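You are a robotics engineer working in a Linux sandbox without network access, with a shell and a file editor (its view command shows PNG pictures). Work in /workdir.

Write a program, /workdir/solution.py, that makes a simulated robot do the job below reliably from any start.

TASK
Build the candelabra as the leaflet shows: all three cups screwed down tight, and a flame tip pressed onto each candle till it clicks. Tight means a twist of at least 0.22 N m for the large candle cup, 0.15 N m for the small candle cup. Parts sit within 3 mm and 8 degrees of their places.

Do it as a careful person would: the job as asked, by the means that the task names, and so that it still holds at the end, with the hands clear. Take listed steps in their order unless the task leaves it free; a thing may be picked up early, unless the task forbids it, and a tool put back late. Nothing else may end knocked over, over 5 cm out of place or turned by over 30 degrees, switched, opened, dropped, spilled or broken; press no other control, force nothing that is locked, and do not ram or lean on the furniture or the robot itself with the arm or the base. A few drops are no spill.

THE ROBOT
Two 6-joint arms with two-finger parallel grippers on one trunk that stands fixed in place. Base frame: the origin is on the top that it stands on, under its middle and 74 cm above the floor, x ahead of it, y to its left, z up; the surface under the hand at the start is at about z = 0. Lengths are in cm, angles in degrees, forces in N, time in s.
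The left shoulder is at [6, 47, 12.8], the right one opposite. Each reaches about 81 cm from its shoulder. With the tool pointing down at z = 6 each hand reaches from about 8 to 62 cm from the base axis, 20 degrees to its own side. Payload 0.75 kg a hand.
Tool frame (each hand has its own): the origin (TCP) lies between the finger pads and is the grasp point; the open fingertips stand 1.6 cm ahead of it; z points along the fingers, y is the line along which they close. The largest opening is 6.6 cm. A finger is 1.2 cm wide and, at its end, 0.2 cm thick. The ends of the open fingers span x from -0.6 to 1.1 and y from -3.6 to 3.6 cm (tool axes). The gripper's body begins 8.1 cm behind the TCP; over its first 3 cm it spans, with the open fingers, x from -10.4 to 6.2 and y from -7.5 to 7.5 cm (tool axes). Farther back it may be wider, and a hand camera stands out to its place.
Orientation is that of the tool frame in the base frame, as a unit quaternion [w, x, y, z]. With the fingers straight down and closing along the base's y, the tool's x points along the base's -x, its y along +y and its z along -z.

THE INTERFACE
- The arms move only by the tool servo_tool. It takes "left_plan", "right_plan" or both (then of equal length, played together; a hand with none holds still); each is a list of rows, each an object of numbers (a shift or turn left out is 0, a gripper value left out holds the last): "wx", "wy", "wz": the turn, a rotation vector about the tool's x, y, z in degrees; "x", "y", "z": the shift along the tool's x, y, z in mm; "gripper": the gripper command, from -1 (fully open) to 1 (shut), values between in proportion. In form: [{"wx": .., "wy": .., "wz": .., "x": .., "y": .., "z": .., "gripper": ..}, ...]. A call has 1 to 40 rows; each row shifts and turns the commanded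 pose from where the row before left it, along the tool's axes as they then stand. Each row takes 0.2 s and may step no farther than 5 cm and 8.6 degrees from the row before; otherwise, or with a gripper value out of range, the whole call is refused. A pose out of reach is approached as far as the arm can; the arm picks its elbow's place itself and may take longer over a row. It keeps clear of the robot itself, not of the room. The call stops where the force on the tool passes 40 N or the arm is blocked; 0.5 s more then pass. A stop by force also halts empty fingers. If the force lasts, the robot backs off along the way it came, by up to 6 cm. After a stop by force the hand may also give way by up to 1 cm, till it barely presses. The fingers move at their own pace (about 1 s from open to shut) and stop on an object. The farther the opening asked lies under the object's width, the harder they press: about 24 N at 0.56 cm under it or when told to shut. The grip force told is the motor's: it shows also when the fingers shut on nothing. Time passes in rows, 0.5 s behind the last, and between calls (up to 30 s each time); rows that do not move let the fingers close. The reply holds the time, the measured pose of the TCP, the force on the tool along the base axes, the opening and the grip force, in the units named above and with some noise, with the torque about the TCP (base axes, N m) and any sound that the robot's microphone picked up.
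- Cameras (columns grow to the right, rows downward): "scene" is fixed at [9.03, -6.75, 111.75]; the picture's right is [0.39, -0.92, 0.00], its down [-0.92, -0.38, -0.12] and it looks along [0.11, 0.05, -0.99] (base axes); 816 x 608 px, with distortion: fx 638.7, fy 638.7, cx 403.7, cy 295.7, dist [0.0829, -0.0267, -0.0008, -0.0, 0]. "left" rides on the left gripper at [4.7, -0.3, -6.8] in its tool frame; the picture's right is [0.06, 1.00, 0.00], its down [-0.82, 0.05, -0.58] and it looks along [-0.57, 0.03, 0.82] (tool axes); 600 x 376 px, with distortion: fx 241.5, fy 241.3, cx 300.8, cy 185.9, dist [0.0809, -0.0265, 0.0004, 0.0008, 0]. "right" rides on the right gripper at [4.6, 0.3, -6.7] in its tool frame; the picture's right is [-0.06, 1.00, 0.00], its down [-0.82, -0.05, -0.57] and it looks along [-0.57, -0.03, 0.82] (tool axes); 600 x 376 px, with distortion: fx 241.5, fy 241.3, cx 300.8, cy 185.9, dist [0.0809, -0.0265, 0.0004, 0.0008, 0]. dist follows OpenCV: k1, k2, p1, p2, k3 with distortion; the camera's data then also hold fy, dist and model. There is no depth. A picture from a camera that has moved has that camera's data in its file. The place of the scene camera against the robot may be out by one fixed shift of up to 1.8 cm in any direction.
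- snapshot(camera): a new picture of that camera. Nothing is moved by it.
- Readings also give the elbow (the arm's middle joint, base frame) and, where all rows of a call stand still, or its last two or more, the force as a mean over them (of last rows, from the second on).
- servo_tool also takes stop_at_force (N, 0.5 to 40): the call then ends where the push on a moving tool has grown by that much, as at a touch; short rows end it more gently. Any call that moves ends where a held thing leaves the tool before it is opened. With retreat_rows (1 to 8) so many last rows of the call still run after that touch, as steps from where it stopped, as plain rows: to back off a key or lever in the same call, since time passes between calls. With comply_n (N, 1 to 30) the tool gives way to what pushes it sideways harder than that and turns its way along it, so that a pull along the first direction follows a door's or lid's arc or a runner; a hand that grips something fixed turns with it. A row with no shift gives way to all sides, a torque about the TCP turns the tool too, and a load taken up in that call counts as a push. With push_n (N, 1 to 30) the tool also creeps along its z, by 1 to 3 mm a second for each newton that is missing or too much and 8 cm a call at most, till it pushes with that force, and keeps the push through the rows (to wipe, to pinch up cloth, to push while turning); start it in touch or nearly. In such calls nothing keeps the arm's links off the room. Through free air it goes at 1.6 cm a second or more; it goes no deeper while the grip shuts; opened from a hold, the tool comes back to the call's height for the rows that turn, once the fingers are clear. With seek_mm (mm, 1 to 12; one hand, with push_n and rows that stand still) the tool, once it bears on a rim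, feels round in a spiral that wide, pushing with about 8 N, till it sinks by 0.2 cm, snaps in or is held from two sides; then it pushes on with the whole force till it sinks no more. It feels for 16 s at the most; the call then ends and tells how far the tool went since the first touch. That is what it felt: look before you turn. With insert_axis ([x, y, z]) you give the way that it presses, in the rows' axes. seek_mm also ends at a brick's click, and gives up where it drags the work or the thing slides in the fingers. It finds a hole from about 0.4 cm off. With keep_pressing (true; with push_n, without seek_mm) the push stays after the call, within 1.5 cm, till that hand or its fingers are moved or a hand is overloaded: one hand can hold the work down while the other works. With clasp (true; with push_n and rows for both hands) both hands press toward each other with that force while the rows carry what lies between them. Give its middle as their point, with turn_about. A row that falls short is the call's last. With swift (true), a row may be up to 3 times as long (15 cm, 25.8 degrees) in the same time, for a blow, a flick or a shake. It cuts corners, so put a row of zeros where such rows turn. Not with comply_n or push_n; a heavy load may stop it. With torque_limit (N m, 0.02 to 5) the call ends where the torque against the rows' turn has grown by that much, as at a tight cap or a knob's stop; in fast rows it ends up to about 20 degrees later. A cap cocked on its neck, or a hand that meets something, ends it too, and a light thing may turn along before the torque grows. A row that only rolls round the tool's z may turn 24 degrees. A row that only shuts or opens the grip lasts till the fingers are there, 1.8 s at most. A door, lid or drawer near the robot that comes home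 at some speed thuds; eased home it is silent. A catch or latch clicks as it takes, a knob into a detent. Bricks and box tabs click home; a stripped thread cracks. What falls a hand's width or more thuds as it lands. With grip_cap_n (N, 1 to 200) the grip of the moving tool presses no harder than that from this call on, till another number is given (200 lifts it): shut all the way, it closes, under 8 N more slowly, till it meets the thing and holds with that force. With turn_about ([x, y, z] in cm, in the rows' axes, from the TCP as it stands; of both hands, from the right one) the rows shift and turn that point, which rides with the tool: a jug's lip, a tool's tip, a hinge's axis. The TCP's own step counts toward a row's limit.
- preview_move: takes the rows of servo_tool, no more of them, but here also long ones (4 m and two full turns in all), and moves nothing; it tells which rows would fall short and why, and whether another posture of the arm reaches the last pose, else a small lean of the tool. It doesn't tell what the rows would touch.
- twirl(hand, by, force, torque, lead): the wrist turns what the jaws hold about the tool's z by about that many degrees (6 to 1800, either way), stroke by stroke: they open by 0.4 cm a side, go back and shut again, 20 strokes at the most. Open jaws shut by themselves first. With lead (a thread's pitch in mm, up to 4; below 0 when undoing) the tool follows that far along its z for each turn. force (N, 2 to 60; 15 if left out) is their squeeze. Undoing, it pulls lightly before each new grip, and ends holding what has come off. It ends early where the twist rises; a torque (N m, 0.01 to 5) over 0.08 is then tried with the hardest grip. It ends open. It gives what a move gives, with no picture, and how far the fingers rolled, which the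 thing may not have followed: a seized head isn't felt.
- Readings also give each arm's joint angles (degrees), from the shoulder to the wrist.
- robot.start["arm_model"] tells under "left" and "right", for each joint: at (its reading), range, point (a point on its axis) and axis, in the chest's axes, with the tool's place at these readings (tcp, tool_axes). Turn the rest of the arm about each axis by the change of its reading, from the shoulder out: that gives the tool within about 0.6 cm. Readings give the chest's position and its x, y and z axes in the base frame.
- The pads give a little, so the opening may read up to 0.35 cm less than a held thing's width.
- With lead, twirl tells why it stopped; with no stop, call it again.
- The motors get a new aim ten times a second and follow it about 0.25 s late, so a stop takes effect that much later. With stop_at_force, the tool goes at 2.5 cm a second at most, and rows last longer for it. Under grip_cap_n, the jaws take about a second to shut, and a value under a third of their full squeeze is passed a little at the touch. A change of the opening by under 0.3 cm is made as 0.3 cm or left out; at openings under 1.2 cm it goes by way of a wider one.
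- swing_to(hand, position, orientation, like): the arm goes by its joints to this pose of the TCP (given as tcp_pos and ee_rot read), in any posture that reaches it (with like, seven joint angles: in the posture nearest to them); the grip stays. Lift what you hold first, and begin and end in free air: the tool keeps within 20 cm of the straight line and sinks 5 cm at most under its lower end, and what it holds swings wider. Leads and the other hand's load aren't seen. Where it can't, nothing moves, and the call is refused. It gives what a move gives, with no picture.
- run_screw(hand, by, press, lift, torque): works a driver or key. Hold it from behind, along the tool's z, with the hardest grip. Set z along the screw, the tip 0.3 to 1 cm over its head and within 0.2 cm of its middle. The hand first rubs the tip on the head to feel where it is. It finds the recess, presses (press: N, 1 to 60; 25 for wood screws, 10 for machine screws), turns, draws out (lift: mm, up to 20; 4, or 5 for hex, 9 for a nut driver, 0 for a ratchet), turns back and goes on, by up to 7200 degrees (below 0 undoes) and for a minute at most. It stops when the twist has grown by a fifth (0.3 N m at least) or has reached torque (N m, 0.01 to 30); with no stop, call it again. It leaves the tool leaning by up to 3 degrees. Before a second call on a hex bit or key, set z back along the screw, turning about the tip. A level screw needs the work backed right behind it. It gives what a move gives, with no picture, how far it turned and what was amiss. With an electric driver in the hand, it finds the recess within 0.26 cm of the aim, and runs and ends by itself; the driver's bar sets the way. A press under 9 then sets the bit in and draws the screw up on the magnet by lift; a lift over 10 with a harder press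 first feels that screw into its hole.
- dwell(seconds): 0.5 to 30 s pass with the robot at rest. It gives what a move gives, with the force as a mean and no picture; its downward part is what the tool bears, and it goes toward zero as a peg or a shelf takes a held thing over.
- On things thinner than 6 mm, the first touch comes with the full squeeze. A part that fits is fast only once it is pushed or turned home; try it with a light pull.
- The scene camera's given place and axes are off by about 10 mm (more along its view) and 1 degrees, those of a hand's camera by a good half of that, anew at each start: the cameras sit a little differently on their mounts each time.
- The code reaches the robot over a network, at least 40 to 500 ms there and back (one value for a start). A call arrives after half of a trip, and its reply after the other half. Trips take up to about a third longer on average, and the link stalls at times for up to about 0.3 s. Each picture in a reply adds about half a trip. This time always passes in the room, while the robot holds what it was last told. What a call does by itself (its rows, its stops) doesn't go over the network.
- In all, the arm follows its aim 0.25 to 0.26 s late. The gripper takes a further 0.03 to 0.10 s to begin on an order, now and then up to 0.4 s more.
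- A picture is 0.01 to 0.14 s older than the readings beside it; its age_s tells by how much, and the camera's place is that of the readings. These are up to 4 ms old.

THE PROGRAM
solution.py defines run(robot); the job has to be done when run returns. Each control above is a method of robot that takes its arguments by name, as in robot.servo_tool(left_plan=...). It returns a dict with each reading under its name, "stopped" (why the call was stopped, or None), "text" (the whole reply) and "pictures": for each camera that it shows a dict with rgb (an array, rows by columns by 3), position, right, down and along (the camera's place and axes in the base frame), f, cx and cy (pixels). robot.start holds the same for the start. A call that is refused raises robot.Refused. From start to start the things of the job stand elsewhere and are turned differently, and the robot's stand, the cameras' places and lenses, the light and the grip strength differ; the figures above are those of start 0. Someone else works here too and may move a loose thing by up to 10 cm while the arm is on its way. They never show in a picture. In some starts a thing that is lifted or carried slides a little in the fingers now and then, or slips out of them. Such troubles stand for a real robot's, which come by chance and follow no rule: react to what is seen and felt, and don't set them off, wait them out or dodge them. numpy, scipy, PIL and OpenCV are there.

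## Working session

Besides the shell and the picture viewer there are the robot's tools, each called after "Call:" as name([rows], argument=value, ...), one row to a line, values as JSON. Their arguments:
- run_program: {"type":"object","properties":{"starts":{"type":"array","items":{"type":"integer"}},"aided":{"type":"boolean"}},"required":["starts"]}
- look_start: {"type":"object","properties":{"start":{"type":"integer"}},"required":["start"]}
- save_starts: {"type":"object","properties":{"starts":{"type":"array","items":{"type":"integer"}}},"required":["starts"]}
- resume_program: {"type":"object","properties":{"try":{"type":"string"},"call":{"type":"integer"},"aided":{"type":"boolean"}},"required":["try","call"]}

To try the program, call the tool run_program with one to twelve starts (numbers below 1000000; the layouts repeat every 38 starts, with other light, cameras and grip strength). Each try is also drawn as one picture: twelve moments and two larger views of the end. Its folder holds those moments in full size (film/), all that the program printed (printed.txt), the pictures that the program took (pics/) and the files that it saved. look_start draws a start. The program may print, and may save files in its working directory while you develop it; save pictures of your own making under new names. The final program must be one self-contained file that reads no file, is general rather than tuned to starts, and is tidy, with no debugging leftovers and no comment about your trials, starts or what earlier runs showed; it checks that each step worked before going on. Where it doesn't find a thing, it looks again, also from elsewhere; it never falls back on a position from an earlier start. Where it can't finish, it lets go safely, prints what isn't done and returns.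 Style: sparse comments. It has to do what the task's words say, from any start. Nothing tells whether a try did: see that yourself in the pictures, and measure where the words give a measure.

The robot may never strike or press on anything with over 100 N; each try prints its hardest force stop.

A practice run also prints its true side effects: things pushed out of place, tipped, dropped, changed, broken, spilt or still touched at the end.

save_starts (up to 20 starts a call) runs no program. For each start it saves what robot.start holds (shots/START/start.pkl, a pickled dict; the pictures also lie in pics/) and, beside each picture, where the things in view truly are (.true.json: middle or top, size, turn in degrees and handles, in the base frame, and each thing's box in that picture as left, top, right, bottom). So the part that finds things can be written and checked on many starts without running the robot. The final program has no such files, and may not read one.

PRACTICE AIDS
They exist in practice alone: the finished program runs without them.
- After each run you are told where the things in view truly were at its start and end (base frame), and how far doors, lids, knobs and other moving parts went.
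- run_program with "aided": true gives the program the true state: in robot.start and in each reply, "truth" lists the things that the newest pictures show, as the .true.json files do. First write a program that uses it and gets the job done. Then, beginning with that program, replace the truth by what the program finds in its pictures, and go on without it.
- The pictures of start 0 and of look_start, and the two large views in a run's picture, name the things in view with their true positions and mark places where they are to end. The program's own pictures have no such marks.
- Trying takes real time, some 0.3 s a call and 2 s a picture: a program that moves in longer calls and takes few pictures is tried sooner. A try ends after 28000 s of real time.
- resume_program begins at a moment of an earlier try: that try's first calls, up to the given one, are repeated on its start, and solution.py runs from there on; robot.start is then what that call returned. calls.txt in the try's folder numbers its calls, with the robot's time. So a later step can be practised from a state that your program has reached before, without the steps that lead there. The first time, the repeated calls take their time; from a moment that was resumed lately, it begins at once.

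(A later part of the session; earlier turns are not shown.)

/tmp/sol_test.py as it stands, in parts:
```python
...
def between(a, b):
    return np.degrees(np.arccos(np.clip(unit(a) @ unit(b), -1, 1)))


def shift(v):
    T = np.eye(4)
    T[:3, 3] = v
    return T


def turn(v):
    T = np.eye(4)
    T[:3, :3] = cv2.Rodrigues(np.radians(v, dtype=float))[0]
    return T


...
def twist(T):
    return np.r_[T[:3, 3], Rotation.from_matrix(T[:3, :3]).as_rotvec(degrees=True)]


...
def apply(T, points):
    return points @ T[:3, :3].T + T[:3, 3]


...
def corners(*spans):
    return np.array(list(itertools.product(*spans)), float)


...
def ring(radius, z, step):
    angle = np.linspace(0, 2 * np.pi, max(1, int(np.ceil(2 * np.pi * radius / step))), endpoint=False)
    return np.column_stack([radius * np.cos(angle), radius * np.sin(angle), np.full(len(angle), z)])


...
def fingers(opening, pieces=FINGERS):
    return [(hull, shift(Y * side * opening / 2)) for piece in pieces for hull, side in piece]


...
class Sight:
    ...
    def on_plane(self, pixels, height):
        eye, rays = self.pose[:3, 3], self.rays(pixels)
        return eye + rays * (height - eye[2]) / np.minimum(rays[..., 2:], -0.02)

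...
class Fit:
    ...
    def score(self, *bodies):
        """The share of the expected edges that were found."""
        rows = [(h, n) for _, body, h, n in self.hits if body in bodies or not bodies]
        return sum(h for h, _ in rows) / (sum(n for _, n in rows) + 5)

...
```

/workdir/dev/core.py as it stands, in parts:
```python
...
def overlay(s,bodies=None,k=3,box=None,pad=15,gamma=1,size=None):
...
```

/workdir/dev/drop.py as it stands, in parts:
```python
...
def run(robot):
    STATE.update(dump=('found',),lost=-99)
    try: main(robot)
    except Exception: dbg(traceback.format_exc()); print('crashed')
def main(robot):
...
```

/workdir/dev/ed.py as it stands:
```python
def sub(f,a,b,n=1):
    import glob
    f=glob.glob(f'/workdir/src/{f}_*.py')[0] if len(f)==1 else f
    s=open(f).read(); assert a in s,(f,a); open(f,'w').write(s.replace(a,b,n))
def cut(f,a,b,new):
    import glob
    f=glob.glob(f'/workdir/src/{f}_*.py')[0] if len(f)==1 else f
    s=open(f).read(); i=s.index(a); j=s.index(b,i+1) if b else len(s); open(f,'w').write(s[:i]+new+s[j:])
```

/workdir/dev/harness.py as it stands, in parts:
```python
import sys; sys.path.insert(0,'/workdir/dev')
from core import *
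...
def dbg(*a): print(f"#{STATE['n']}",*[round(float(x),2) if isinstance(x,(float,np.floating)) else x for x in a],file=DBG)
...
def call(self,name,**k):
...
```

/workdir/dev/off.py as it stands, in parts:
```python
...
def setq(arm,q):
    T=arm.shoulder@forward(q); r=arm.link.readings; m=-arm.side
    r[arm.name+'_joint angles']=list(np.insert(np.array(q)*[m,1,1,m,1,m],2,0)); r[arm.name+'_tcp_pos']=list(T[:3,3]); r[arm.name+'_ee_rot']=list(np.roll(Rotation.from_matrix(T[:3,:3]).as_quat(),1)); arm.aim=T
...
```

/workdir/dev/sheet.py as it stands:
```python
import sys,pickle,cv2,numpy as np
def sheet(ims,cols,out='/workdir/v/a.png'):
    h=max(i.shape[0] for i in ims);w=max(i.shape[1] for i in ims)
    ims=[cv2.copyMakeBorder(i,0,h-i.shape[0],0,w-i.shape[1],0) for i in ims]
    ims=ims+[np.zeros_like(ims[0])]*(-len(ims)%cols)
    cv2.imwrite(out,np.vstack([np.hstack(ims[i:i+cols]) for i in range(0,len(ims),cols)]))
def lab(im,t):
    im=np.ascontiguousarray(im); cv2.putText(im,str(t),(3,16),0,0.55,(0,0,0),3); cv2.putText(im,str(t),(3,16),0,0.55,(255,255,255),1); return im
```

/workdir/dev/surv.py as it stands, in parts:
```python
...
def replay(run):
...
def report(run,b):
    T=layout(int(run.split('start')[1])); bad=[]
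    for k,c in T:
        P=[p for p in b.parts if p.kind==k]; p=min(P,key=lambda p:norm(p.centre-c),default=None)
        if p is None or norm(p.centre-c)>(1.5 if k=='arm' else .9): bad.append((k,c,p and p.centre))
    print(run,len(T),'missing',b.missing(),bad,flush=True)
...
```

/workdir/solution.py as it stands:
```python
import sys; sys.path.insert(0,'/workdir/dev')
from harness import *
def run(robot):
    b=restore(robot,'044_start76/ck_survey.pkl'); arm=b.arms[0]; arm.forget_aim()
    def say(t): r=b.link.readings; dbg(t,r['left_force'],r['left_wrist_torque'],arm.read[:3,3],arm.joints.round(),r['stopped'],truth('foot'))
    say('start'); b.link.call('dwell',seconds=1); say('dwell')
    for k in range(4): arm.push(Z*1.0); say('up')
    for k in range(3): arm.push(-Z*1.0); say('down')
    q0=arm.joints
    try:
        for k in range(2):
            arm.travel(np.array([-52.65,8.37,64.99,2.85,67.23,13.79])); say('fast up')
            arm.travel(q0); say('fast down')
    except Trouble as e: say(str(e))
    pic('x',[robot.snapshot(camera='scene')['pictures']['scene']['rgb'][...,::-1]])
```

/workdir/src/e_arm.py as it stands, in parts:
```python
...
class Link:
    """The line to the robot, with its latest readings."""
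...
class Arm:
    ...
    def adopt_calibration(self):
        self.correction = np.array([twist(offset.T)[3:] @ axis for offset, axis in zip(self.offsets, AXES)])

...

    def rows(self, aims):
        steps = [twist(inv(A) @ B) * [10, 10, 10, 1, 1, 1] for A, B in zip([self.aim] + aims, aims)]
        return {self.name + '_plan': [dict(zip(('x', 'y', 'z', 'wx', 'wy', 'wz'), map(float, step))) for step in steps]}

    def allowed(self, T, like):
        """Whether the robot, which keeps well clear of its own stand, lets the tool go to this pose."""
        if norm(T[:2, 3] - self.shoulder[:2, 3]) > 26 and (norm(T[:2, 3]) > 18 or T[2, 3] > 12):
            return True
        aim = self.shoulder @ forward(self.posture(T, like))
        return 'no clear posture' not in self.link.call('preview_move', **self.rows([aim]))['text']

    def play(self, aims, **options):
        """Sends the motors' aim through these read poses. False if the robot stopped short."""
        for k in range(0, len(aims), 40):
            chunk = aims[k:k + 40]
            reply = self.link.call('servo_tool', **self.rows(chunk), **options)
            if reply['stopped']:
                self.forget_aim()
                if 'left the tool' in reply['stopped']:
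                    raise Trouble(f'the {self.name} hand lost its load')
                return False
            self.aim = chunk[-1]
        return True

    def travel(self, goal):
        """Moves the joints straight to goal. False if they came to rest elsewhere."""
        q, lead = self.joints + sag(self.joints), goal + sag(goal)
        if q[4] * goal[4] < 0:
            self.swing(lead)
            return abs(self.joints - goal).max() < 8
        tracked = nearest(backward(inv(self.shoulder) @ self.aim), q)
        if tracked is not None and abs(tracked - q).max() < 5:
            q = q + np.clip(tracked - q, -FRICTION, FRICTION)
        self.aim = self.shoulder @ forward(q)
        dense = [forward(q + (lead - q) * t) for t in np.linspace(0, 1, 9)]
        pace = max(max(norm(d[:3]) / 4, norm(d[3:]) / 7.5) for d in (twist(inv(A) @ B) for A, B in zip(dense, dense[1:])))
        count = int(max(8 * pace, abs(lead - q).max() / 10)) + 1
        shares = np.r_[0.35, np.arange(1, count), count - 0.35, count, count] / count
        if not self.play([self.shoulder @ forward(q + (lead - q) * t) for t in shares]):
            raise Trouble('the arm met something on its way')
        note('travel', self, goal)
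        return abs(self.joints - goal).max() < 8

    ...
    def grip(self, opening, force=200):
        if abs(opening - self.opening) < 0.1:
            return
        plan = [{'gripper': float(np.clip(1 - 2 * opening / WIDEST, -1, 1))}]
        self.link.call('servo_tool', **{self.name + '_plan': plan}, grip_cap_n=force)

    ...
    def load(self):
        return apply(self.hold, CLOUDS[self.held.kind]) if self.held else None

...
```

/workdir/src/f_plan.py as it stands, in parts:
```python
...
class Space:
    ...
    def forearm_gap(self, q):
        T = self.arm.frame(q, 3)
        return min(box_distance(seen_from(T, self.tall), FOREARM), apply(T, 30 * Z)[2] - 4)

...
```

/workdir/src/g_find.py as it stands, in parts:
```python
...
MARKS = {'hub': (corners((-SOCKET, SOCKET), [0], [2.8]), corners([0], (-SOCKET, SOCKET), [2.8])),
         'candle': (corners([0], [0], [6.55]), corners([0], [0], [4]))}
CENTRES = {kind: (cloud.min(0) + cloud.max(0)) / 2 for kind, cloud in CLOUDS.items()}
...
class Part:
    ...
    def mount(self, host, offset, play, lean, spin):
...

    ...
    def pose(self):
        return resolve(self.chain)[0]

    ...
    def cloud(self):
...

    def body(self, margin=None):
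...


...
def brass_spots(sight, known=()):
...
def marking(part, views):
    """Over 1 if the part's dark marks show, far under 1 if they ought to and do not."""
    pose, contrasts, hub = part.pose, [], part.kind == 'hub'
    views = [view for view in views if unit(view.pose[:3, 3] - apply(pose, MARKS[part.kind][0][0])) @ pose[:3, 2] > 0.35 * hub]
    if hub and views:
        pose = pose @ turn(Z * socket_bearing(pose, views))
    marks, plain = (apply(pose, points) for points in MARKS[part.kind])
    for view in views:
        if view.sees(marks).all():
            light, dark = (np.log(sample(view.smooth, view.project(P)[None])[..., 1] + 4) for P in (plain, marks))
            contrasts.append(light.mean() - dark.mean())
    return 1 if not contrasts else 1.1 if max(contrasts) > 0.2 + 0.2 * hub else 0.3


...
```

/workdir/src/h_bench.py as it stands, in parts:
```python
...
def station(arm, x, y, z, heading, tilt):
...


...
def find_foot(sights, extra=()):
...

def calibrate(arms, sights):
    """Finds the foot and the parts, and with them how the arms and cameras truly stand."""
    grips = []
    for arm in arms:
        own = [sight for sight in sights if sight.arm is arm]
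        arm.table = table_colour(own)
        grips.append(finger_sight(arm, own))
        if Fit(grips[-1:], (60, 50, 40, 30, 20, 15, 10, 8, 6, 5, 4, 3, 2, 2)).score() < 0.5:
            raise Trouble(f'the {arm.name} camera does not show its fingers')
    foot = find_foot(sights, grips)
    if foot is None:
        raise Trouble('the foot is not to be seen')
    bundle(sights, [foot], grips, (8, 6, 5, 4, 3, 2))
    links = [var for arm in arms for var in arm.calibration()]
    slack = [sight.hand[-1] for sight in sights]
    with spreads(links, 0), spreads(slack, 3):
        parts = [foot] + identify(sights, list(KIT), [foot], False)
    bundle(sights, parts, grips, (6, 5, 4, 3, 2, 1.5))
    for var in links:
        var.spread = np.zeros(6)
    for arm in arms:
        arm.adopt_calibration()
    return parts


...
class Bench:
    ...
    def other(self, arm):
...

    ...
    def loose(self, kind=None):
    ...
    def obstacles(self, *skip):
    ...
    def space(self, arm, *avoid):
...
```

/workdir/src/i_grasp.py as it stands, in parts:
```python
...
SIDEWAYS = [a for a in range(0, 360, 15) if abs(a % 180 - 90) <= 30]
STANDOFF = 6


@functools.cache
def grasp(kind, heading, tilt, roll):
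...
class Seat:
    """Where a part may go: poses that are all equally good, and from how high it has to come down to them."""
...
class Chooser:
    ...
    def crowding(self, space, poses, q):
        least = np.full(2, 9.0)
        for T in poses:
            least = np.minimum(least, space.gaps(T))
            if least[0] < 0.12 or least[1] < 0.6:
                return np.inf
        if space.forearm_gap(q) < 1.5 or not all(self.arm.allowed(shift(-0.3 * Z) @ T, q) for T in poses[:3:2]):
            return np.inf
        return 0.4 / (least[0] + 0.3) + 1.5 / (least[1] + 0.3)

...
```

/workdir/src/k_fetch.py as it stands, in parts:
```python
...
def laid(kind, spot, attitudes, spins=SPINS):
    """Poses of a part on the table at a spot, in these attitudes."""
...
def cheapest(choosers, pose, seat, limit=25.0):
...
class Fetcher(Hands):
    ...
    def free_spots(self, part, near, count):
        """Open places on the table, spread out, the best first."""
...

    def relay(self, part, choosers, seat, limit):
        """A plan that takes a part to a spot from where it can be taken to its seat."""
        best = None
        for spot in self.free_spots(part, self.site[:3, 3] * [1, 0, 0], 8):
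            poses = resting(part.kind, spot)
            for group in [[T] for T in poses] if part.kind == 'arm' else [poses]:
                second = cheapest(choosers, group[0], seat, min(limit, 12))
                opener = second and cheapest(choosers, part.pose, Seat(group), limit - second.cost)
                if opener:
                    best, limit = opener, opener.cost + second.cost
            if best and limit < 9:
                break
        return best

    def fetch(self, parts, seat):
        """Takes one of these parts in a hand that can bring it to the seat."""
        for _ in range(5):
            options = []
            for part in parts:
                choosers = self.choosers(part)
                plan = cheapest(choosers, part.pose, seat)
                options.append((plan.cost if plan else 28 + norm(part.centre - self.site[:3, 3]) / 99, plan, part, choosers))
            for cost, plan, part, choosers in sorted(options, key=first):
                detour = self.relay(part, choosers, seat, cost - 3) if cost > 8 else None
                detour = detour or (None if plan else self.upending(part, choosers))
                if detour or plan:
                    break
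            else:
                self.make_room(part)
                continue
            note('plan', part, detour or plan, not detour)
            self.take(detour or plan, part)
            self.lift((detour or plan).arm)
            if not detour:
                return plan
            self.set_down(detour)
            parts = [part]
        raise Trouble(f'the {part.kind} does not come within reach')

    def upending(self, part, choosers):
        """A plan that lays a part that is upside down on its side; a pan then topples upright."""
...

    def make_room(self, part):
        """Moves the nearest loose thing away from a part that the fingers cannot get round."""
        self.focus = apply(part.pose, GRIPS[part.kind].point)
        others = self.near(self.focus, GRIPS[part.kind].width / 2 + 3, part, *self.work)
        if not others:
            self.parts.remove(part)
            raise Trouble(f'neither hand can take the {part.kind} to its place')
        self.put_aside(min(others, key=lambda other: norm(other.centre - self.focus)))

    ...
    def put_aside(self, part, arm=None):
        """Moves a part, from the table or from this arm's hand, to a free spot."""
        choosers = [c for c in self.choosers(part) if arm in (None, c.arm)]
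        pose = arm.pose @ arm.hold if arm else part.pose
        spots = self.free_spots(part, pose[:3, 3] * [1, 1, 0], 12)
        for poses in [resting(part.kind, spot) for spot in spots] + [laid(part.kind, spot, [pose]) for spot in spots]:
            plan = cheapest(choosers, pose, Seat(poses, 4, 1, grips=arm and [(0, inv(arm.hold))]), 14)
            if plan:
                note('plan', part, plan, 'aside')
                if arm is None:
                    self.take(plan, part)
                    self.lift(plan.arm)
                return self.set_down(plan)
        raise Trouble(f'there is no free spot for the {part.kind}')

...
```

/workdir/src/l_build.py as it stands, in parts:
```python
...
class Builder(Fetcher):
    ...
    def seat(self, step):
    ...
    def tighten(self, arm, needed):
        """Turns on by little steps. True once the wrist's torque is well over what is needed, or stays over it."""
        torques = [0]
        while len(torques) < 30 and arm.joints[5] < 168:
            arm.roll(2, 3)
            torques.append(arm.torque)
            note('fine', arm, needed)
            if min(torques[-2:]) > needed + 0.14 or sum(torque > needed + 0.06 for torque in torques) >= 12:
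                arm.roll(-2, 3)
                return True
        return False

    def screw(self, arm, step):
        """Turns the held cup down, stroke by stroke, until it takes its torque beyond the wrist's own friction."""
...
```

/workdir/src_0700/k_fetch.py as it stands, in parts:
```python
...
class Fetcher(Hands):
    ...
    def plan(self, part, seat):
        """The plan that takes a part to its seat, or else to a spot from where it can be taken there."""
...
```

```bash
cd /workdir; cat >> dev/harness.py <<'E'
class Timeout(BaseException): pass
def deadline(seconds):
    import signal
    def bang(*a): raise Timeout()
    try: signal.signal(signal.SIGALRM,bang); signal.alarm(int(seconds))
    except ValueError: dbg('no alarm')
    STATE['until']=time.time()+seconds
_call2=Link.call
def call2(self,name,**k):
    if time.time()>STATE.get('until',1e99): raise Timeout()
    return _call2(self,name,**k)
Link.call=call2
E
cat > dev/whole.py <<'E'
import sys; sys.path.insert(0,'/workdir/dev')
import harness
def run(robot):
    harness.STATE.update(creep=('arm','flame','candle'),dump=('found','gauge_small pan','gauge_flame')); harness.deadline(5400)
    try: harness.run(robot)
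    except (Exception,harness.Timeout): harness.dbg(harness.traceback.format_exc()); print('crashed')
E
sed -i 's/try: main(robot)/deadline(2700)\n    try: main(robot)/; s/except Exception: dbg/except (Exception,Timeout): dbg/' dev/drop.py
cat > /tmp/t1.py <<'E'
import sys; sys.path.insert(0,'/workdir/dev')
from surv import *
import core
run=sys.argv[1]
_F=core.Fit.__init__
def F(self,sights,reaches=(6,4,3,2,1.5,1.5)):
    _F(self,sights,reaches)
    if len(sights)>5 or reaches[0]>30: print('fit',len(sights),reaches[:2],round(self.score(),2))
core.Fit.__init__=F
b=replay(run)
for a in b.arms: print(a.name,a.correction,twist(inv(a.base.prior)@a.base.T),twist(inv(a.mount.prior)@a.mount.T),np.exp(a.table))
report(run,b)
sheet([overlay(s,[p.body() for p in b.parts],k=1,box=(0,0,600,376)) for s in b.S],4,'/workdir/v/a.jpg')
print(np.array([twist(s.hand[-1].T) for s in b.S]))
E
python3 /tmp/t1.py 044_start88
```

```text
fit 1 (60, 50) 0.83
fit 1 (60, 50) 0.84
fit 5 (35, 30) 0.83
fit 24 (8, 6) 0.8
fit 24 (6, 5) 0.67
left [ 0.23  2.32 -0.54 -3.55  0.2  -2.94] [-0.03  0.26 -0.04 -0.55  0.36  0.01] [ 0.45  0.08 -1.41  0.03  0.1   0.88] [167.5  134.78  91.68]
right [-0.48 -0.12 -0.02 -0.69  0.74 -0.82] [ 0.26 -0.31  0.07 -0.13  0.13 -0.03] [ 0.11 -0.16  0.67 -0.77  0.02 -0.06] [171.53 138.25  94.23]
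044_start88 16 missing ['vase', 'hub', 'arm', 'small cup', 'candle'] [('vase', array([28.6,  2.5,  2.4]), None), ('bead', array([ 39.4, -14. ,   1. ]), array([ 39.94, -14.78,   1.  ])), ('hub', array([25.2, 21.7,  1.4]), None), ('upper column', array([37.2, -8.8,  2.8]), array([37.73, -9.54,  2.8 ])), ('arm', array([49.1, 22.6,  0.7]), array([21.91, 37.91,  0.99])), ('candle', array([41. ,  3.6,  3.4]), array([29.99, -6.82,  3.36])), ('candle', array([ 50.5, -31.7,   3.4]), array([ 50.68, -32.71,   3.36])), ('small cup', array([27.8, 10.1,  1.7]), array([45.71, -4.67,  1.7 ])), ('small cup', array([45.1, -3.8,  1.7]), array([45.71, -4.67,  1.7 ]))]
[[-0.11 -0.01 -0.05 -0.01 -0.19  0.07]
 [ 0.04  0.04  0.03 -0.05  0.1  -0.03]
 [ 0.    0.    0.    0.    0.    0.  ]
 [ 0.02  0.    0.   -0.01  0.02  0.03]
 [-0.09  0.    0.01  0.04 -0.17 -0.02]
 [ 0.03 -0.05  0.02  0.08  0.05 -0.01]
 [ 0.   -0.01  0.    0.02  0.01  0.03]
 [ 0.    0.01 -0.   -0.02  0.01 -0.  ]
 [-0.02  0.06  0.01 -0.06 -0.03 -0.05]
 [-0.    0.04 -0.01 -0.05 -0.02 -0.07]
 [ 0.04  0.   -0.01  0.02  0.05  0.02]
 [ 0.01 -0.   -0.01  0.01  0.01  0.  ]
 [ 0.    0.01  0.01 -0.01  0.02 -0.  ]
 [ 0.01 -0.   -0.01 -0.01  0.02 -0.  ]
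 [-0.01  0.   -0.01 -0.03 -0.02  0.01]
 [ 0.03  0.01 -0.01 -0.01  0.04  0.01]
 [ 0.02 -0.04  0.03  0.06  0.05  0.01]
 [ 0.02 -0.01  0.03  0.02  0.1   0.03]
 [ 0.    0.02 -0.01 -0.04 -0.   -0.01]
 [-0.03 -0.   -0.04  0.03 -0.08 -0.01]
 [-0.01 -0.   -0.02  0.01 -0.06  0.  ]
 [ 0.01  0.03 -0.   -0.03  0.02  0.01]]
```

View /workdir/v/a.jpg

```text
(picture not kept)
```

```bash
cd /workdir; cp -r src src_1430; ls runs/*/log.pkl | tr '\n' ' '; python3 - <<'E'
import sys; sys.path.insert(0,'dev')
from ed import *
sub('h','''def calibrate(arms, sights):''','''def align(arms, sights):
    """Sets the joints' offsets roughly, so that the brass spots of all sights fall on each other."""
    spots = [spot for sight in sights for spot in brass_spots(sight) if not spot.clipped and spot.area < 35]
    joints = [pair for arm in arms for pair in zip(arm.offsets, AXES)]

    def places(angles):
        for (offset, axis), angle in zip(joints, angles):
            offset.T = turn(axis * angle)
        return np.array([spot.sight.on_plane(spot.middle, 2)[:2] for spot in spots])

    def cost(angles, blur):
        P = start + np.tensordot(angles, slopes, 1)
        width = scatter[:, None] + scatter + blur ** 2
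        density = apart * np.exp(-((P[:, None] - P) ** 2).sum(2) / (2 * width)) / width
        return angles @ angles / 8 - np.log(0.02 + density.sum(1)).sum()

    angles = np.zeros(len(joints))
    start = places(angles)
    slopes = np.array([places(step) - start for step in np.eye(len(joints))])
    scatter = np.array([0.5 * (spot.steep ** -2 - 1) + (spot.far / 100) ** 2 for spot in spots])
    apart = np.array([[a.sight is not b.sight for b in spots] for a in spots])
    for blur in (2.5, 1.5, 0.8, 0.3):
        angles = optimize.minimize(cost, angles, (blur,), tol=0.05).x
    places(angles)


def calibrate(arms, sights):''')
sub('h','''    foot = find_foot(sights, grips)
    if foot is None:''','''    align(arms, sights)
    foot = find_foot(sights, grips)
    if foot is None:''')
E
cat > /tmp/t2.py <<'E'
import sys; sys.path.insert(0,'/workdir/dev')
from surv import *
import core
_a=core.align; R={}
def al(arms,sights):
    t=time.process_time(); _a(arms,sights); R['t']=time.process_time()-t
    for a in arms: a.adopt_calibration()
    R['rough']=np.r_[arms[0].correction,arms[1].correction]; R['cams']=[s.pose for s in sights]
core.align=al
_b=core.bundle
def bu(sights,parts,extra,reaches):
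    f=_b(sights,parts,extra,reaches); R['sc']=[round(sum(h for s,b,h,n in f.hits if s.arm.name==nm)/sum(n for s,b,h,n in f.hits if s.arm.name==nm),2) for nm in('left','right')]; R['n']=len(parts); return f
core.bundle=bu
for run in sys.argv[1:]:
    b=replay(run); fin=np.r_[b.arms[0].correction,b.arms[1].correction]
    d=np.array([twist(inv(A)@s.pose) for A,s in zip(R['cams'],b.S)])
    print(run,round(R['t'],1),R['n'],np.array(R['sc']),'off',norm(d[:,:3],axis=1).max().round(2),norm(d[:,3:],axis=1).max().round(2),fin.round(1)); report(run,b)
E
python3 /tmp/t2.py 044_start88
```

```text
runs/005_start1/log.pkl runs/006_start1/log.pkl runs/006_start115/log.pkl runs/006_start77/log.pkl runs/007_start2/log.pkl runs/011_start1/log.pkl runs/011_start2/log.pkl runs/011_start3/log.pkl runs/011_start40/log.pkl runs/012_start10/log.pkl runs/012_start18/log.pkl runs/012_start27/log.pkl runs/012_start3/log.pkl runs/012_start32/log.pkl runs/012_start39/log.pkl runs/013_start18/log.pkl runs/019_start18/log.pkl runs/032_start14/log.pkl runs/032_start2/log.pkl runs/032_start27/log.pkl runs/033_start14/log.pkl runs/033_start2/log.pkl runs/033_start27/log.pkl runs/042_start42/log.pkl runs/042_start43/log.pkl runs/042_start48/log.pkl runs/042_start56/log.pkl runs/042_start58/log.pkl runs/042_start61/log.pkl runs/042_start65/log.pkl runs/042_start70/log.pkl runs/042_start72/log.pkl runs/042_start74/log.pkl runs/044_start76/log.pkl runs/044_start79/log.pkl runs/044_start82/log.pkl runs/044_start83/log.pkl runs/044_start84/log.pkl runs/044_start85/log.pkl runs/044_start87/log.pkl runs/044_start88/log.pkl runs/044_start89/log.pkl runs/044_start91/log.pkl 044_start88 1.1 18 [0.85 0.82] off 0.75 1.22 [ 2.2  0.1 -0.1 -7.1  1.4  1.2  0.3 -0.1 -0.  -0.7  0.7 -0.8]
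044_start88 16 missing [] []
```

```bash
cd /workdir; python3 - <<'E'
import sys; sys.path.insert(0,'dev')
from ed import *
sub('g',"corners([0], [0], [4]))}","ring(0.7, 5.9, 0.6))}")
sub('g',"contrasts.append(light.mean() - dark.mean())","contrasts.append(np.median(light) - dark.mean())")
E
cp -r src /tmp/src_a; (python3 /tmp/t2.py 042_start{42,43,48,56,58,61,65,70,72,74} > /tmp/s1.txt 2>&1; python3 /tmp/t2.py 044_start{76,79,82,83,84,85,87,89,91} 033_start{14,2,27} > /tmp/s2.txt 2>&1 ) &
sleep 5; cd /workdir; grep -h "TROUBLE\|=== DROP\|FAILED" runs/044_start{76,79,82,83,84,85,87,89,91}/debug.txt | sed 's/^#[0-9]* //' | cut -c1-130 | uniq -c | head -150
```

```text
      2 TROUBLE the arm met something on its way | travel < <genexpr> < <genexpr> < go < set_down < prepare < attempt
      1 TROUBLE the hand met something | creep < lower < set_down < put_aside < let_go < attempt
      2 TROUBLE the arm met something on its way | travel < <genexpr> < <genexpr> < go < set_down < prepare < attempt
      1 === DROP arm
      1 === DROP large cup
      1 === DROP vase
      1 TROUBLE there is no free spot for the vase | put_aside < recover < attempt
      9 TROUBLE there is no free spot for the vase | put_aside < let_go < attempt
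      1 FAILED vase it went wrong too often
      1     dbg('FAILED',kind,e); b.let_go()
      1 TROUBLE the hand met something | creep < lower < set_down < prepare < attempt
      1 === DROP hub
      1 TROUBLE the hub is not where it was | resight < take < fetch < recover < attempt
      3 TROUBLE neither hand can take the hub to its place | make_room < fetch < recover < attempt
      4 TROUBLE the hub is not where it was | resight < take < fetch < recover < attempt
      1 TROUBLE neither hand can take the hub to its place | make_room < fetch < recover < attempt
      1 TROUBLE the hub is not where it was | resight < take < fetch < recover < attempt
      1 FAILED hub it went wrong too often
      1 === DROP large pan
      1 === DROP small pan
      1 === DROP candle
     10 TROUBLE neither hand can take the candle to its place | make_room < fetch < recover < attempt
      1 FAILED candle it went wrong too often
      1 === DROP small pan
      1 === DROP candle
      3 TROUBLE the candle is not where it was | resight < take < drop < attempt
      1 === DROP flame
      1 === DROP upper column
      1 === DROP arm
      1 === DROP large cup
      1 TROUBLE the large cup slipped in the fingers | check_hold < lift < fetch < recover < attempt
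      1 TROUBLE the large cup is not where it was | resight < set_down < put_aside < let_go < attempt
      1 === DROP small cup
      1 === DROP bead
      1 TROUBLE there is no free spot for the bead | put_aside < recover < attempt
      9 TROUBLE there is no free spot for the bead | put_aside < let_go < attempt
      1 FAILED bead it went wrong too often
      1     dbg('FAILED',kind,e); b.let_go()
     10 TROUBLE the candle is not where it was | resight < take < put_aside < prepare < attempt
      1 === DROP candle
      1 TROUBLE the candle is not where it was | resight < take < drop < attempt
      1 === DROP small cup
     10 TROUBLE neither hand can take the small cup to its place | make_room < fetch < recover < attempt
      1 FAILED small cup it went wrong too often
      1 === DROP arm
      1 === DROP large cup
     10 TROUBLE neither hand can take the large cup to its place | make_room < fetch < recover < attempt
      1 FAILED large cup it went wrong too often
      1 === DROP flame
     10 TROUBLE there is no free spot for the large cup | put_aside < make_room < fetch < recover < attempt
      1 FAILED flame it went wrong too often
     10 TROUBLE the candle is not where it was | resight < take < put_aside < prepare < attempt
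      1 === DROP large cup
     10 TROUBLE neither hand can take the large cup to its place | make_room < fetch < recover < attempt
      1 FAILED large cup it went wrong too often
      1 === DROP candle
      1 TROUBLE there is no free spot for the candle | put_aside < recover < attempt
      9 TROUBLE there is no free spot for the candle | put_aside < let_go < attempt
      1 FAILED candle it went wrong too often
      1     dbg('FAILED',kind,e); b.let_go()
      1 === DROP upper column
      1 TROUBLE there is no free spot for the upper column | put_aside < recover < attempt
      9 TROUBLE there is no free spot for the upper column | put_aside < let_go < attempt
      1 FAILED upper column it went wrong too often
      1     dbg('FAILED',kind,e); b.let_go()
      1 === DROP large cup
      1 === DROP arm
      1 === DROP small pan
      2 TROUBLE the small pan is not where it was | resight < take < fetch < recover < attempt
      1 === DROP vase
      1 TROUBLE there is no free spot for the vase | put_aside < recover < attempt
      9 TROUBLE there is no free spot for the vase | put_aside < let_go < attempt
      1 FAILED vase it went wrong too often
      1     dbg('FAILED',kind,e); b.let_go()
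```

```bash
cd /workdir; ls /tmp/*.py /tmp/rows.pkl runs/043*/ | head -60 | tr '\n' ' '; python3 -c "
import pickle
d=pickle.load(open('/tmp/rows.pkl','rb')); print(type(d),len(d)); print(d[0])"; grep -l "rows.pkl" /tmp/*.py dev/*.py; cat /tmp/s1.txt | cut -c1-200
```

```text
/tmp/a.py /tmp/e.py /tmp/rows.pkl /tmp/sol_test.py /tmp/t1.py /tmp/t2.py /tmp/z.py  runs/043_start74/: calls.txt debug.txt film film.png pics pre.pkl printed.txt solution.py <class 'list'> 420
(array([[-0.27940011, -0.95485318, -0.1009504 , 10.12796938],
       [-0.93165251,  0.29503342, -0.21208223,  8.33691879],
       [ 0.23229113,  0.0347949 , -0.97202374,  2.83874035],
       [ 0.        ,  0.        ,  0.        ,  1.        ]]), True, False, array([ 46., -19., 153.,  -5.,  59., -24.]))
```

```bash
cd /workdir; cat > /tmp/t3.py <<'E'
import sys; sys.path.insert(0,'/workdir/dev')
from core import *
d=pickle.load(open('/tmp/rows.pkl','rb'))
print(collections.Counter((r[1],r[2]) for r in d))
ok=np.array([r[1] for r in d])
ext=np.vstack([apply(T,h.points) for h,T in fingers(5)+HOUSING])
for name,pts in (('tcp',np.zeros((1,3))),('axis',np.array([[0,0,z] for z in (1.6,-2,-6,-10,-15,-20)])),('ext',ext)):
  for zc in (0,4.8,8):
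    D=np.array([norm(apply(r[0],pts)-[0,0,zc],axis=1).min() for r in d])
    print(name,zc,[(t,int(((D>t)&~ok).sum()),int(((D<=t)&ok).sum())) for t in (9,10,11,12,13,14,15,16,17,18)])
E
python3 /tmp/t3.py; head -40 runs/043_start74/solution.py
```

```text
Counter({(True, False): 223, (False, True): 197})
tcp 0 [(9, 197, 0), (10, 197, 10), (11, 197, 24), (12, 197, 49), (13, 197, 79), (14, 197, 109), (15, 197, 136), (16, 188, 166), (17, 179, 186), (18, 160, 198)]
tcp 4.8 [(9, 197, 0), (10, 197, 26), (11, 197, 58), (12, 197, 83), (13, 197, 105), (14, 194, 132), (15, 190, 161), (16, 181, 184), (17, 167, 194), (18, 151, 200)]
tcp 8 [(9, 197, 0), (10, 197, 21), (11, 197, 48), (12, 197, 74), (13, 196, 97), (14, 194, 119), (15, 189, 151), (16, 179, 178), (17, 171, 190), (18, 152, 197)]
axis 0 [(9, 197, 4), (10, 197, 16), (11, 197, 39), (12, 197, 69), (13, 197, 96), (14, 197, 123), (15, 192, 147), (16, 180, 176), (17, 170, 193), (18, 154, 202)]
axis 4.8 [(9, 197, 10), (10, 197, 41), (11, 197, 69), (12, 197, 98), (13, 196, 117), (14, 192, 148), (15, 186, 176), (16, 172, 195), (17, 163, 209), (18, 146, 215)]
axis 8 [(9, 197, 17), (10, 197, 47), (11, 197, 80), (12, 197, 101), (13, 196, 128), (14, 191, 151), (15, 185, 181), (16, 172, 203), (17, 160, 211), (18, 141, 218)]
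ext 0 [(9, 197, 59), (10, 197, 92), (11, 197, 130), (12, 197, 164), (13, 189, 200), (14, 162, 217), (15, 135, 223), (16, 112, 223), (17, 83, 223), (18, 67, 223)]
ext 4.8 [(9, 196, 137), (10, 188, 178), (11, 181, 201), (12, 167, 219), (13, 137, 223), (14, 111, 223), (15, 76, 223), (16, 55, 223), (17, 32, 223), (18, 16, 223)]
ext 8 [(9, 187, 171), (10, 177, 197), (11, 168, 215), (12, 137, 222), (13, 105, 223), (14, 73, 223), (15, 50, 223), (16, 31, 223), (17, 16, 223), (18, 5, 223)]
import sys; sys.path.insert(0,'/workdir/dev')
from harness import *
def run(robot):
    b=Builder(robot); arm=b.arms[1]; d=np.random.default_rng(0); out=[]
    arm.travel(station(arm,*REST))
    def pre(q):
        q0=arm.joints; P=[arm.aim]+[arm.shoulder@forward(q0+(q-q0)*t) for t in np.linspace(0,1,12)[1:]]
        rows=[dict(zip(('x','y','z','wx','wy','wz'),map(float,twist(inv(A)@B)*[10,10,10,1,1,1]))) for A,B in zip(P,P[1:])]
        try: t=robot.preview_move(right_plan=rows)['text']
        except robot.Refused as e: t='REF '+str(e)
        out.append((q,t)); return t
    for q in ([46,-19,153,-5,59,-24],[15,2,149,43,62,-153],[42,-24,155,2,50,42],[42,-24,155,2,50,-138],[46,-8,153,111,66,-147]): dbg(q,pre(np.array(q,float)))
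    while len(out)<420:
        r,a=d.uniform(9,26),d.uniform(-30,130); p=np.array([6+r*np.cos(np.radians(a)),-47+r*np.sin(np.radians(a)),d.uniform(1.5,9)])
        T=placed(pointing(d.uniform(0,360),d.choice([0,0,15,25,35,45,55]),d.choice([0,180])),p)
        Q=[q for q in arm.solutions(T) if q[4]>15 and q[2]>135]
        if Q: pre(Q[0])
    pickle.dump(out,open('pre.pkl','wb'))
```

```bash
cd /workdir; python3 - <<'E'
import sys; sys.path.insert(0,'dev')
from ed import *
cut('e','    def allowed(self','    def play(self','')
cut('e','    def rows(self','    def play(self','')
sub('e','''        for k in range(0, len(aims), 40):
            chunk = aims[k:k + 40]
            reply = self.link.call('servo_tool', **self.rows(chunk), **options)
''','''        steps = [twist(inv(A) @ B) * [10, 10, 10, 1, 1, 1] for A, B in zip([self.aim] + aims, aims)]
        rows = [dict(zip(('x', 'y', 'z', 'wx', 'wy', 'wz'), map(float, step))) for step in steps]
        for k in range(0, len(rows), 40):
            reply = self.link.call('servo_tool', **{self.name + '_plan': rows[k:k + 40]}, **options)
''')
sub('e','''                return False
            self.aim = chunk[-1]
        return True''','''                return False
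        self.aim = aims[-1]
        return True''')
sub('e','''    def travel(self, goal):
        """Moves the joints straight to goal. False if they came to rest elsewhere."""''','''    def travel(self, goal, slowness=1):
        """Moves the joints straight to goal. False if they came to rest elsewhere."""''')
sub('e','''count = int(max(8 * pace, abs(lead - q).max() / 10)) + 1''','''count = int(slowness * max(8 * pace, abs(lead - q).max() / 10)) + 1''')
sub('i','''        if space.forearm_gap(q) < 1.5 or not all(self.arm.allowed(shift(-0.3 * Z) @ T, q) for T in poses[:3:2]):
            return np.inf
        return 0.4 / (least[0] + 0.3) + 1.5 / (least[1] + 0.3)''','''        if space.forearm_gap(q) < 1.5:
            return np.inf
        intrusion = (GUARDS[:, 3] - norm(apply(poses[0], space.extremes)[:, None] - GUARDS[:, :3], axis=2)).max()
        return 0.4 / (least[0] + 0.3) + 1.5 / (least[1] + 0.3) + 4 * max(0, intrusion)''')
sub('i','''STANDOFF = 6
''','''STANDOFF = 6
# Balls round the robot's stands, from which it keeps its hands out: middle and radius.
GUARDS = np.array([(6, 47, 4.8, 12), (6, -47, 4.8, 12), (0, 0, 4.8, 8)])
''')
sub('k','[laid(part.kind, spot, [pose]) for spot in spots]','[laid(part.kind, spot, [part.pose]) for spot in spots]')
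E
cat /tmp/s1.txt | cut -c1-200; grep -n "=== DROP\|CHECKPOINT\|PLAN" runs/044_start84/debug.txt runs/044_start87/debug.txt | cut -c1-220 | head -50
```

```text
042_start42 1.0 19 [0.76 0.81] off 1.07 1.76 [ 1.5  0.3  0.2 -5.6 -0.9 -1.9  0.7  0.5 -0.2 -3.2  0.7 -0.2]
042_start42 16 missing [] []
runs/044_start84/debug.txt:3:#50 CHECKPOINT survey cpu 63.4 t 131.4 11:56 MB 259
runs/044_start84/debug.txt:5:#51 CHECKPOINT 0 cpu 64.27 t 133.7 11:56 MB 259
runs/044_start84/debug.txt:6:#51 === DROP candle
runs/044_start84/debug.txt:17:#190 CHECKPOINT d0 cpu 70.42 t 243.7 11:57 MB 259
runs/044_start84/debug.txt:21:#196 PLAN candle [35.32  2.85  1.  ] right True cost 2.97 tilt 45.0 fall 0.0 [19.17  8.23 23.  ] [  45.   53.   57.   45.   75. -101.] [ 69.  17.  70.  28.  58. 137.]
runs/044_start84/debug.txt:28:#221 PLAN candle [35.08  2.8   1.  ] right aside cost 0.63 tilt 43.56 fall 0.0 [14.   -6.01  0.  ] [ 69.  16.  70.  28.  58. 137.] [65. 39. 78. 29. 94. 45.]
runs/044_start84/debug.txt:31:#238 === DROP small cup
runs/044_start84/debug.txt:37:#264 CHECKPOINT d1 cpu 76.23 t 367.5 11:58 MB 259
runs/044_start84/debug.txt:41:#270 PLAN small cup [26.73 -4.39  1.7 ] left False cost 5.58 tilt 140.0 fall 0.0 [23.47 -3.15  1.5 ] [-55.  48.  64. -40.  74. -77.] [-57.  46.  72. -51.  74. 111.]
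runs/044_start84/debug.txt:86:#442 === DROP arm
runs/044_start84/debug.txt:93:#475 CHECKPOINT d2 cpu 133.54 t 692.3 12:03 MB 259
runs/044_start84/debug.txt:97:#482 PLAN arm [25.45 -9.51  0.87] right True cost 1.65 tilt 65.0 fall 0.0 [19.16  8.21 23.  ] [ 76.  33.  86. -27.  71. 123.] [ 63.  10.  89.  54.  30. 118.]
runs/044_start84/debug.txt:104:#505 PLAN arm [25.6  -9.73  0.74] right aside cost 1.43 tilt 65.56 fall 0.0 [33.43 -2.69  0.87] [ 63.  11.  88.  53.  31. 119.] [ 58.  18. 113.  23.  30. -50.]
runs/044_start84/debug.txt:107:#522 === DROP large cup
runs/044_start84/debug.txt:114:#548 CHECKPOINT d3 cpu 144.04 t 829.7 12:04 MB 259
runs/044_start84/debug.txt:161:#626 === DROP flame
runs/044_start84/debug.txt:168:#651 CHECKPOINT d4 cpu 202.37 t 1056.1 12:08 MB 259
runs/044_start87/debug.txt:3:#50 CHECKPOINT survey cpu 54.21 t 121.5 11:55 MB 259
runs/044_start87/debug.txt:5:#50 PLAN foot [13.57 -3.73  9.85] right True cost 0.54 tilt 25.0 fall 0.0 [22. -9.  0.] [ 76.   2. 101.  13.  55. -33.] [ 67.  -4. 109.   3.  51.  -8.]
runs/044_start87/debug.txt:12:#87 CHECKPOINT 0 cpu 56.29 t 167.0 11:55 MB 259
runs/044_start87/debug.txt:13:#87 === DROP large cup
runs/044_start87/debug.txt:20:#275 CHECKPOINT d0 cpu 59.68 t 247.8 11:57 MB 259
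runs/044_start87/debug.txt:24:#391 PLAN small pan [ 35.25 -15.27   2.57] right aside cost 2.04 tilt 15.0 fall 0.0 [38. -2.  0.] [41. 23. 98. 15. 62. 80.] [ 51.  39.  72.  13.  60. 122.]
runs/044_start87/debug.txt:61:#1583 === DROP candle
runs/044_start87/debug.txt:68:#1641 CHECKPOINT d1 cpu 141.72 t 811.1 12:05 MB 259
runs/044_start87/debug.txt:73:#1647 PLAN candle [ 17.19 -11.76   1.03] right True cost 7.09 tilt 80.0 fall 0.0 [19.39 -4.13 23.  ] [ 68.  12. 117.  12.  47. -76.] [47. 21. 86. 75. 99. 74.]
```

```bash
cd /workdir; ls runs/042_start*/ | grep -c ck_; for r in 42 43 48 56 58 61 65 70 72 74; do echo $r $(ls runs/042_start$r | grep ck_ | sed 's/ck_//;s/.pkl//' | sort -n | tr '\n' ' '); done; cat > dev/plansim.py <<'E'
import sys; sys.path.insert(0,'/workdir/dev')
from off import *
import core
core.note=lambda *a:None
def stub(b,log):
    def take(plan,part): plan.arm.held,plan.arm.hold=part,inv(plan.grip); log.append(f'{part.kind}:{plan.arm.name[0]} c{plan.cost:.0f} t{between(-plan.grip[:3,2],Z):.0f}')
    def set_down(plan):
        part=plan.arm.held; P=plan.pose
        if 'pan' in part.kind and P[2,2]<.9: P=shift(P[:3,3]*[1,1,0])
        part.lay(P); plan.arm.held=None; log[-1]+=f'>{P[:2,3].round()} {between(P[:3,2],Z):.0f}'
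    b.take=take; b.lift=lambda arm:None; b.set_down=set_down
LEANS={'small cup':(87,87,180),'large cup':(87,87,55,180),'vase':(106,80,180),'bead':(180,),'hub':(90,180),'upper column':(90,),'small pan':(180,),'large pan':(180,),'candle':(90,),'flame':(90,100),'arm':(90,-90)}
def case(run,number,seed):
    b=load(f'{run}/ck_{number-1}.pkl'); step=STEPS[number-1]; dice=np.random.default_rng(seed); log=[]; stub(b,log)
    for a in b.arms: setq(a,station(a,*REST))
    for p in b.loose(step.kind)[1:]: p.kind=p.kind
    part=b.loose(step.kind)[0]; lean=dice.choice(LEANS[step.kind]); tree=cKDTree(b.obstacles(part))
    while True:
        spot=np.array([dice.uniform(8,46),dice.uniform(-35,35),0]); h=dice.uniform(0,360)
        T=laid(step.kind,spot,[turn(X*lean) if step.kind=='arm' else turn(Y*lean)],[turn(Z*h)])[0]; part.lay(T)
        if tree.query(part.cloud())[0].min()>.6 and cKDTree(b.obstacles(part)[:,:2]).query(spot[:2])[0]>1.2: break
    t=time.process_time()
    try: b.fetch([part],b.seat(step)); res='ok'
    except Trouble as e: res='FAIL '+str(e)[:14]
    print(run[-2:],number,seed,step.kind,spot[:2].round(),'h',round(h),'lean',lean,res,f'{time.process_time()-t:.0f}s',log,flush=True); return b,part,step
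if __name__=='__main__':
    for seed in range(int(sys.argv[1]),int(sys.argv[2])):
        d=np.random.default_rng(seed+999); run='042_start'+str(d.choice([48,58,65,70,72,74,42])); n=int(d.choice(eval(sys.argv[3]) if len(sys.argv)>3 else range(1,19)))
        if os.path.exists(f'/workdir/runs/{run}/ck_{n-1}.pkl'): case(run,n,seed)
E
timeout 500 python3 dev/plansim.py 0 14 '[6,11,12]'
```

```text
140
42 0 survey 1 2 3 4 5 6 7 8 9 10 11
43 0 survey 1 2 3 4 5 6 7 8 9 10 11 12 13 14 15 16 17
48 0 survey 1
56 0 survey 1 2 3 4 5 6 7
58 0 survey 1 2 3 4 5 6 7 8 9 10 11 12 13 14 15 16 17
61 0 survey 1 2 3 4 5 6 7
65 0 survey 1 2 3 4 5 6 7 8 9 10 11 12 13 14 15 16 17
70 0 survey 1 2 3 4 5 6 7 8 9 10 11 12 13 14 15 16 17
72 0 survey 1 2 3 4 5 6 7 8 9 10 11 12 13 14 15 16
74 0 survey 1 2 3 4 5 6 7 8 9 10
58 11 1 small cup [24.  3.] h 10 lean 87 ok 1s ['small cup:l c6 t45>[16.  4.] 0', 'small cup:r c1 t0']
42 11 2 small cup [19. 22.] h 33 lean 180 ok 4s ['small cup:l c5 t140>[14. 20.] 90', 'small cup:l c8 t55>[14.  2.] 0', 'small cup:r c1 t0']
72 11 3 small cup [17. 21.] h 210 lean 180 ok 4s ['small cup:l c5 t140>[15. 21.] 90', 'small cup:l c6 t45>[16.  4.] 0', 'small cup:r c1 t0']
65 6 4 large cup [31. -9.] h 289 lean 55 ok 1s ['large cup:r c2 t25>[24. -6.] 0', 'large cup:l c1 t0']
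74 6 5 large cup [10. -8.] h 147 lean 55 FAIL neither hand c 3s []
70 6 6 large cup [46.  9.] h 243 lean 87 FAIL neither hand c 2s []
70 11 7 small cup [19. 26.] h 2 lean 180 ok 4s ['small cup:l c5 t140>[19. 13.] 90', 'small cup:l c6 t45>[14.  8.] 0', 'small cup:r c1 t0']
65 6 9 large cup [ 26. -30.] h 2 lean 87 ok 1s ['large cup:r c7 t45>[24. -6.] 0', 'large cup:l c1 t0']
74 6 10 large cup [16. 23.] h 54 lean 180 ok 4s ['large cup:l c5 t140>[ 9. 21.] 90', 'large cup:l c5 t35>[22. -6.] 0', 'large cup:l c1 t0']
72 6 11 large cup [27.  7.] h 10 lean 87 ok 1s ['large cup:l c7 t45>[22.  6.] 0', 'large cup:r c1 t0']
65 6 12 large cup [12. 28.] h 309 lean 55 ok 1s ['large cup:l c3 t25>[24. -6.] 0', 'large cup:l c1 t0']
74 6 13 large cup [11. 31.] h 221 lean 180 ok 4s ['large cup:l c5 t140>[ 9. 21.] 90', 'large cup:l c5 t35>[22. -6.] 0', 'large cup:l c1 t0']
```

```bash
cd /workdir; python3 - <<'E'
import sys; sys.path.insert(0,'dev')
from ed import *
sub('k','''    def relay(self, part, choosers, seat, limit):
        """A plan that takes a part to a spot from where it can be taken to its seat."""''','''    def relay(self, part, pose, choosers, seat, limit):
        """A plan that takes a part from a pose to a spot from where it can be taken to its seat."""''')
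sub('k','cheapest(choosers, part.pose, Seat(group), limit - second.cost)','cheapest(choosers, pose, Seat(group), limit - second.cost)')
sub('k','''self.relay(part, choosers, seat, cost - 3) if cost > 8 else None
                detour = detour or (None if plan else self.upending(part, choosers))
''','''self.relay(part, part.pose, choosers, seat, cost - 3) if cost > 8 else None
                if not (plan or detour):
                    detour = self.upending(part, choosers) or self.shifting(part, choosers, seat)
''')
sub('k','''    def make_room(self, part):''','''    def shifting(self, part, choosers, seat):
        """A plan that moves a part, lying as it does, to where it can be got further."""
        tilts = TILTS + (90,) if part.pose[2, 2] > -0.5 else (150, 165, 180)
        for spot in self.free_spots(part, np.array([28, 0, 0]), 6):
            for T in laid(part.kind, spot, [part.pose], SPINS[::3]):
                plan = cheapest(choosers, part.pose, Seat([T], tilts=tilts))
                if plan and (T[2, 2] < -0.5 or cheapest(choosers, T, seat, 10) or self.relay(part, T, choosers, seat, 12)):
                    return plan
        return None

    def make_room(self, part):''')
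sub('k','''        for _ in range(5):
            options = []''','''        for _ in range(6):
            options = []''')
E
timeout 570 python3 dev/plansim.py 0 120 '[1,2,3,4,5,6,6,7,8,9,10,11,12,11,12,13,14,15,16,17,18]' > /tmp/p1.txt; wc -l /tmp/p1.txt; grep -c FAIL /tmp/p1.txt;  grep FAIL /tmp/p1.txt; awk '{for(i=1;i<=NF;i++) if($i ~ /^[0-9]+s$/ && $i+0>9) print}' /tmp/p1.txt | grep -v FAIL | cut -c1-200
```

```text
82 /tmp/p1.txt
9
65 4 4 upper column [44.  1.] h 351 lean 90 FAIL neither hand c 7s []
65 4 9 upper column [25. -1.] h 23 lean 90 FAIL neither hand c 8s []
72 15 29 candle [10.  0.] h 187 lean 90 FAIL neither hand c 8s []
72 15 46 candle [32. -1.] h 180 lean 90 FAIL neither hand c 9s []
42 12 62 small cup [ 20. -27.] h 158 lean 87 FAIL neither hand c 3s []
42 8 67 arm [13.  1.] h 107 lean -90 FAIL neither hand c 13s []
70 8 84 arm [17. 16.] h 234 lean -90 FAIL neither hand c 104s []
58 15 85 candle [10. -2.] h 167 lean 90 FAIL neither hand c 8s []
70 18 97 flame [24.  1.] h 352 lean 90 FAIL neither hand c 8s []
70 2 6 bead [22. 34.] h 228 lean 180 ok 10s ['bead:l c3 t140>[24. 29.] 90', 'bead:l c3 t55']
72 9 15 small pan [10.  5.] h 53 lean 180 ok 10s ['small pan:l c4 t140>[10. 20.] 0', 'small pan:l c2 t25']
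74 7 43 arm [ 10. -34.] h 302 lean -90 ok 16s ['arm:r c14 t80']
65 10 51 small pan [16. 20.] h 78 lean 180 ok 10s ['small pan:l c5 t140>[10. 22.] 0', 'small pan:l c2 t15']
65 15 54 candle [16.  1.] h 29 lean 90 ok 22s ['candle:r c10 t90>[31. -5.] 90', 'candle:r c3 t45']
72 9 60 small pan [ 20. -33.] h 20 lean 180 ok 10s ['small pan:r c5 t140>[ 22. -36.] 0', 'small pan:r c2 t15']
74 10 73 small pan [ 27. -14.] h 97 lean 180 ok 10s ['small pan:r c5 t140>[ 17. -10.] 0', 'small pan:l c1 t15']
70 5 101 large pan [ 44. -10.] h 283 lean 180 ok 10s ['large pan:r c4 t140>[ 12. -24.] 0', 'large pan:r c1 t15']
```

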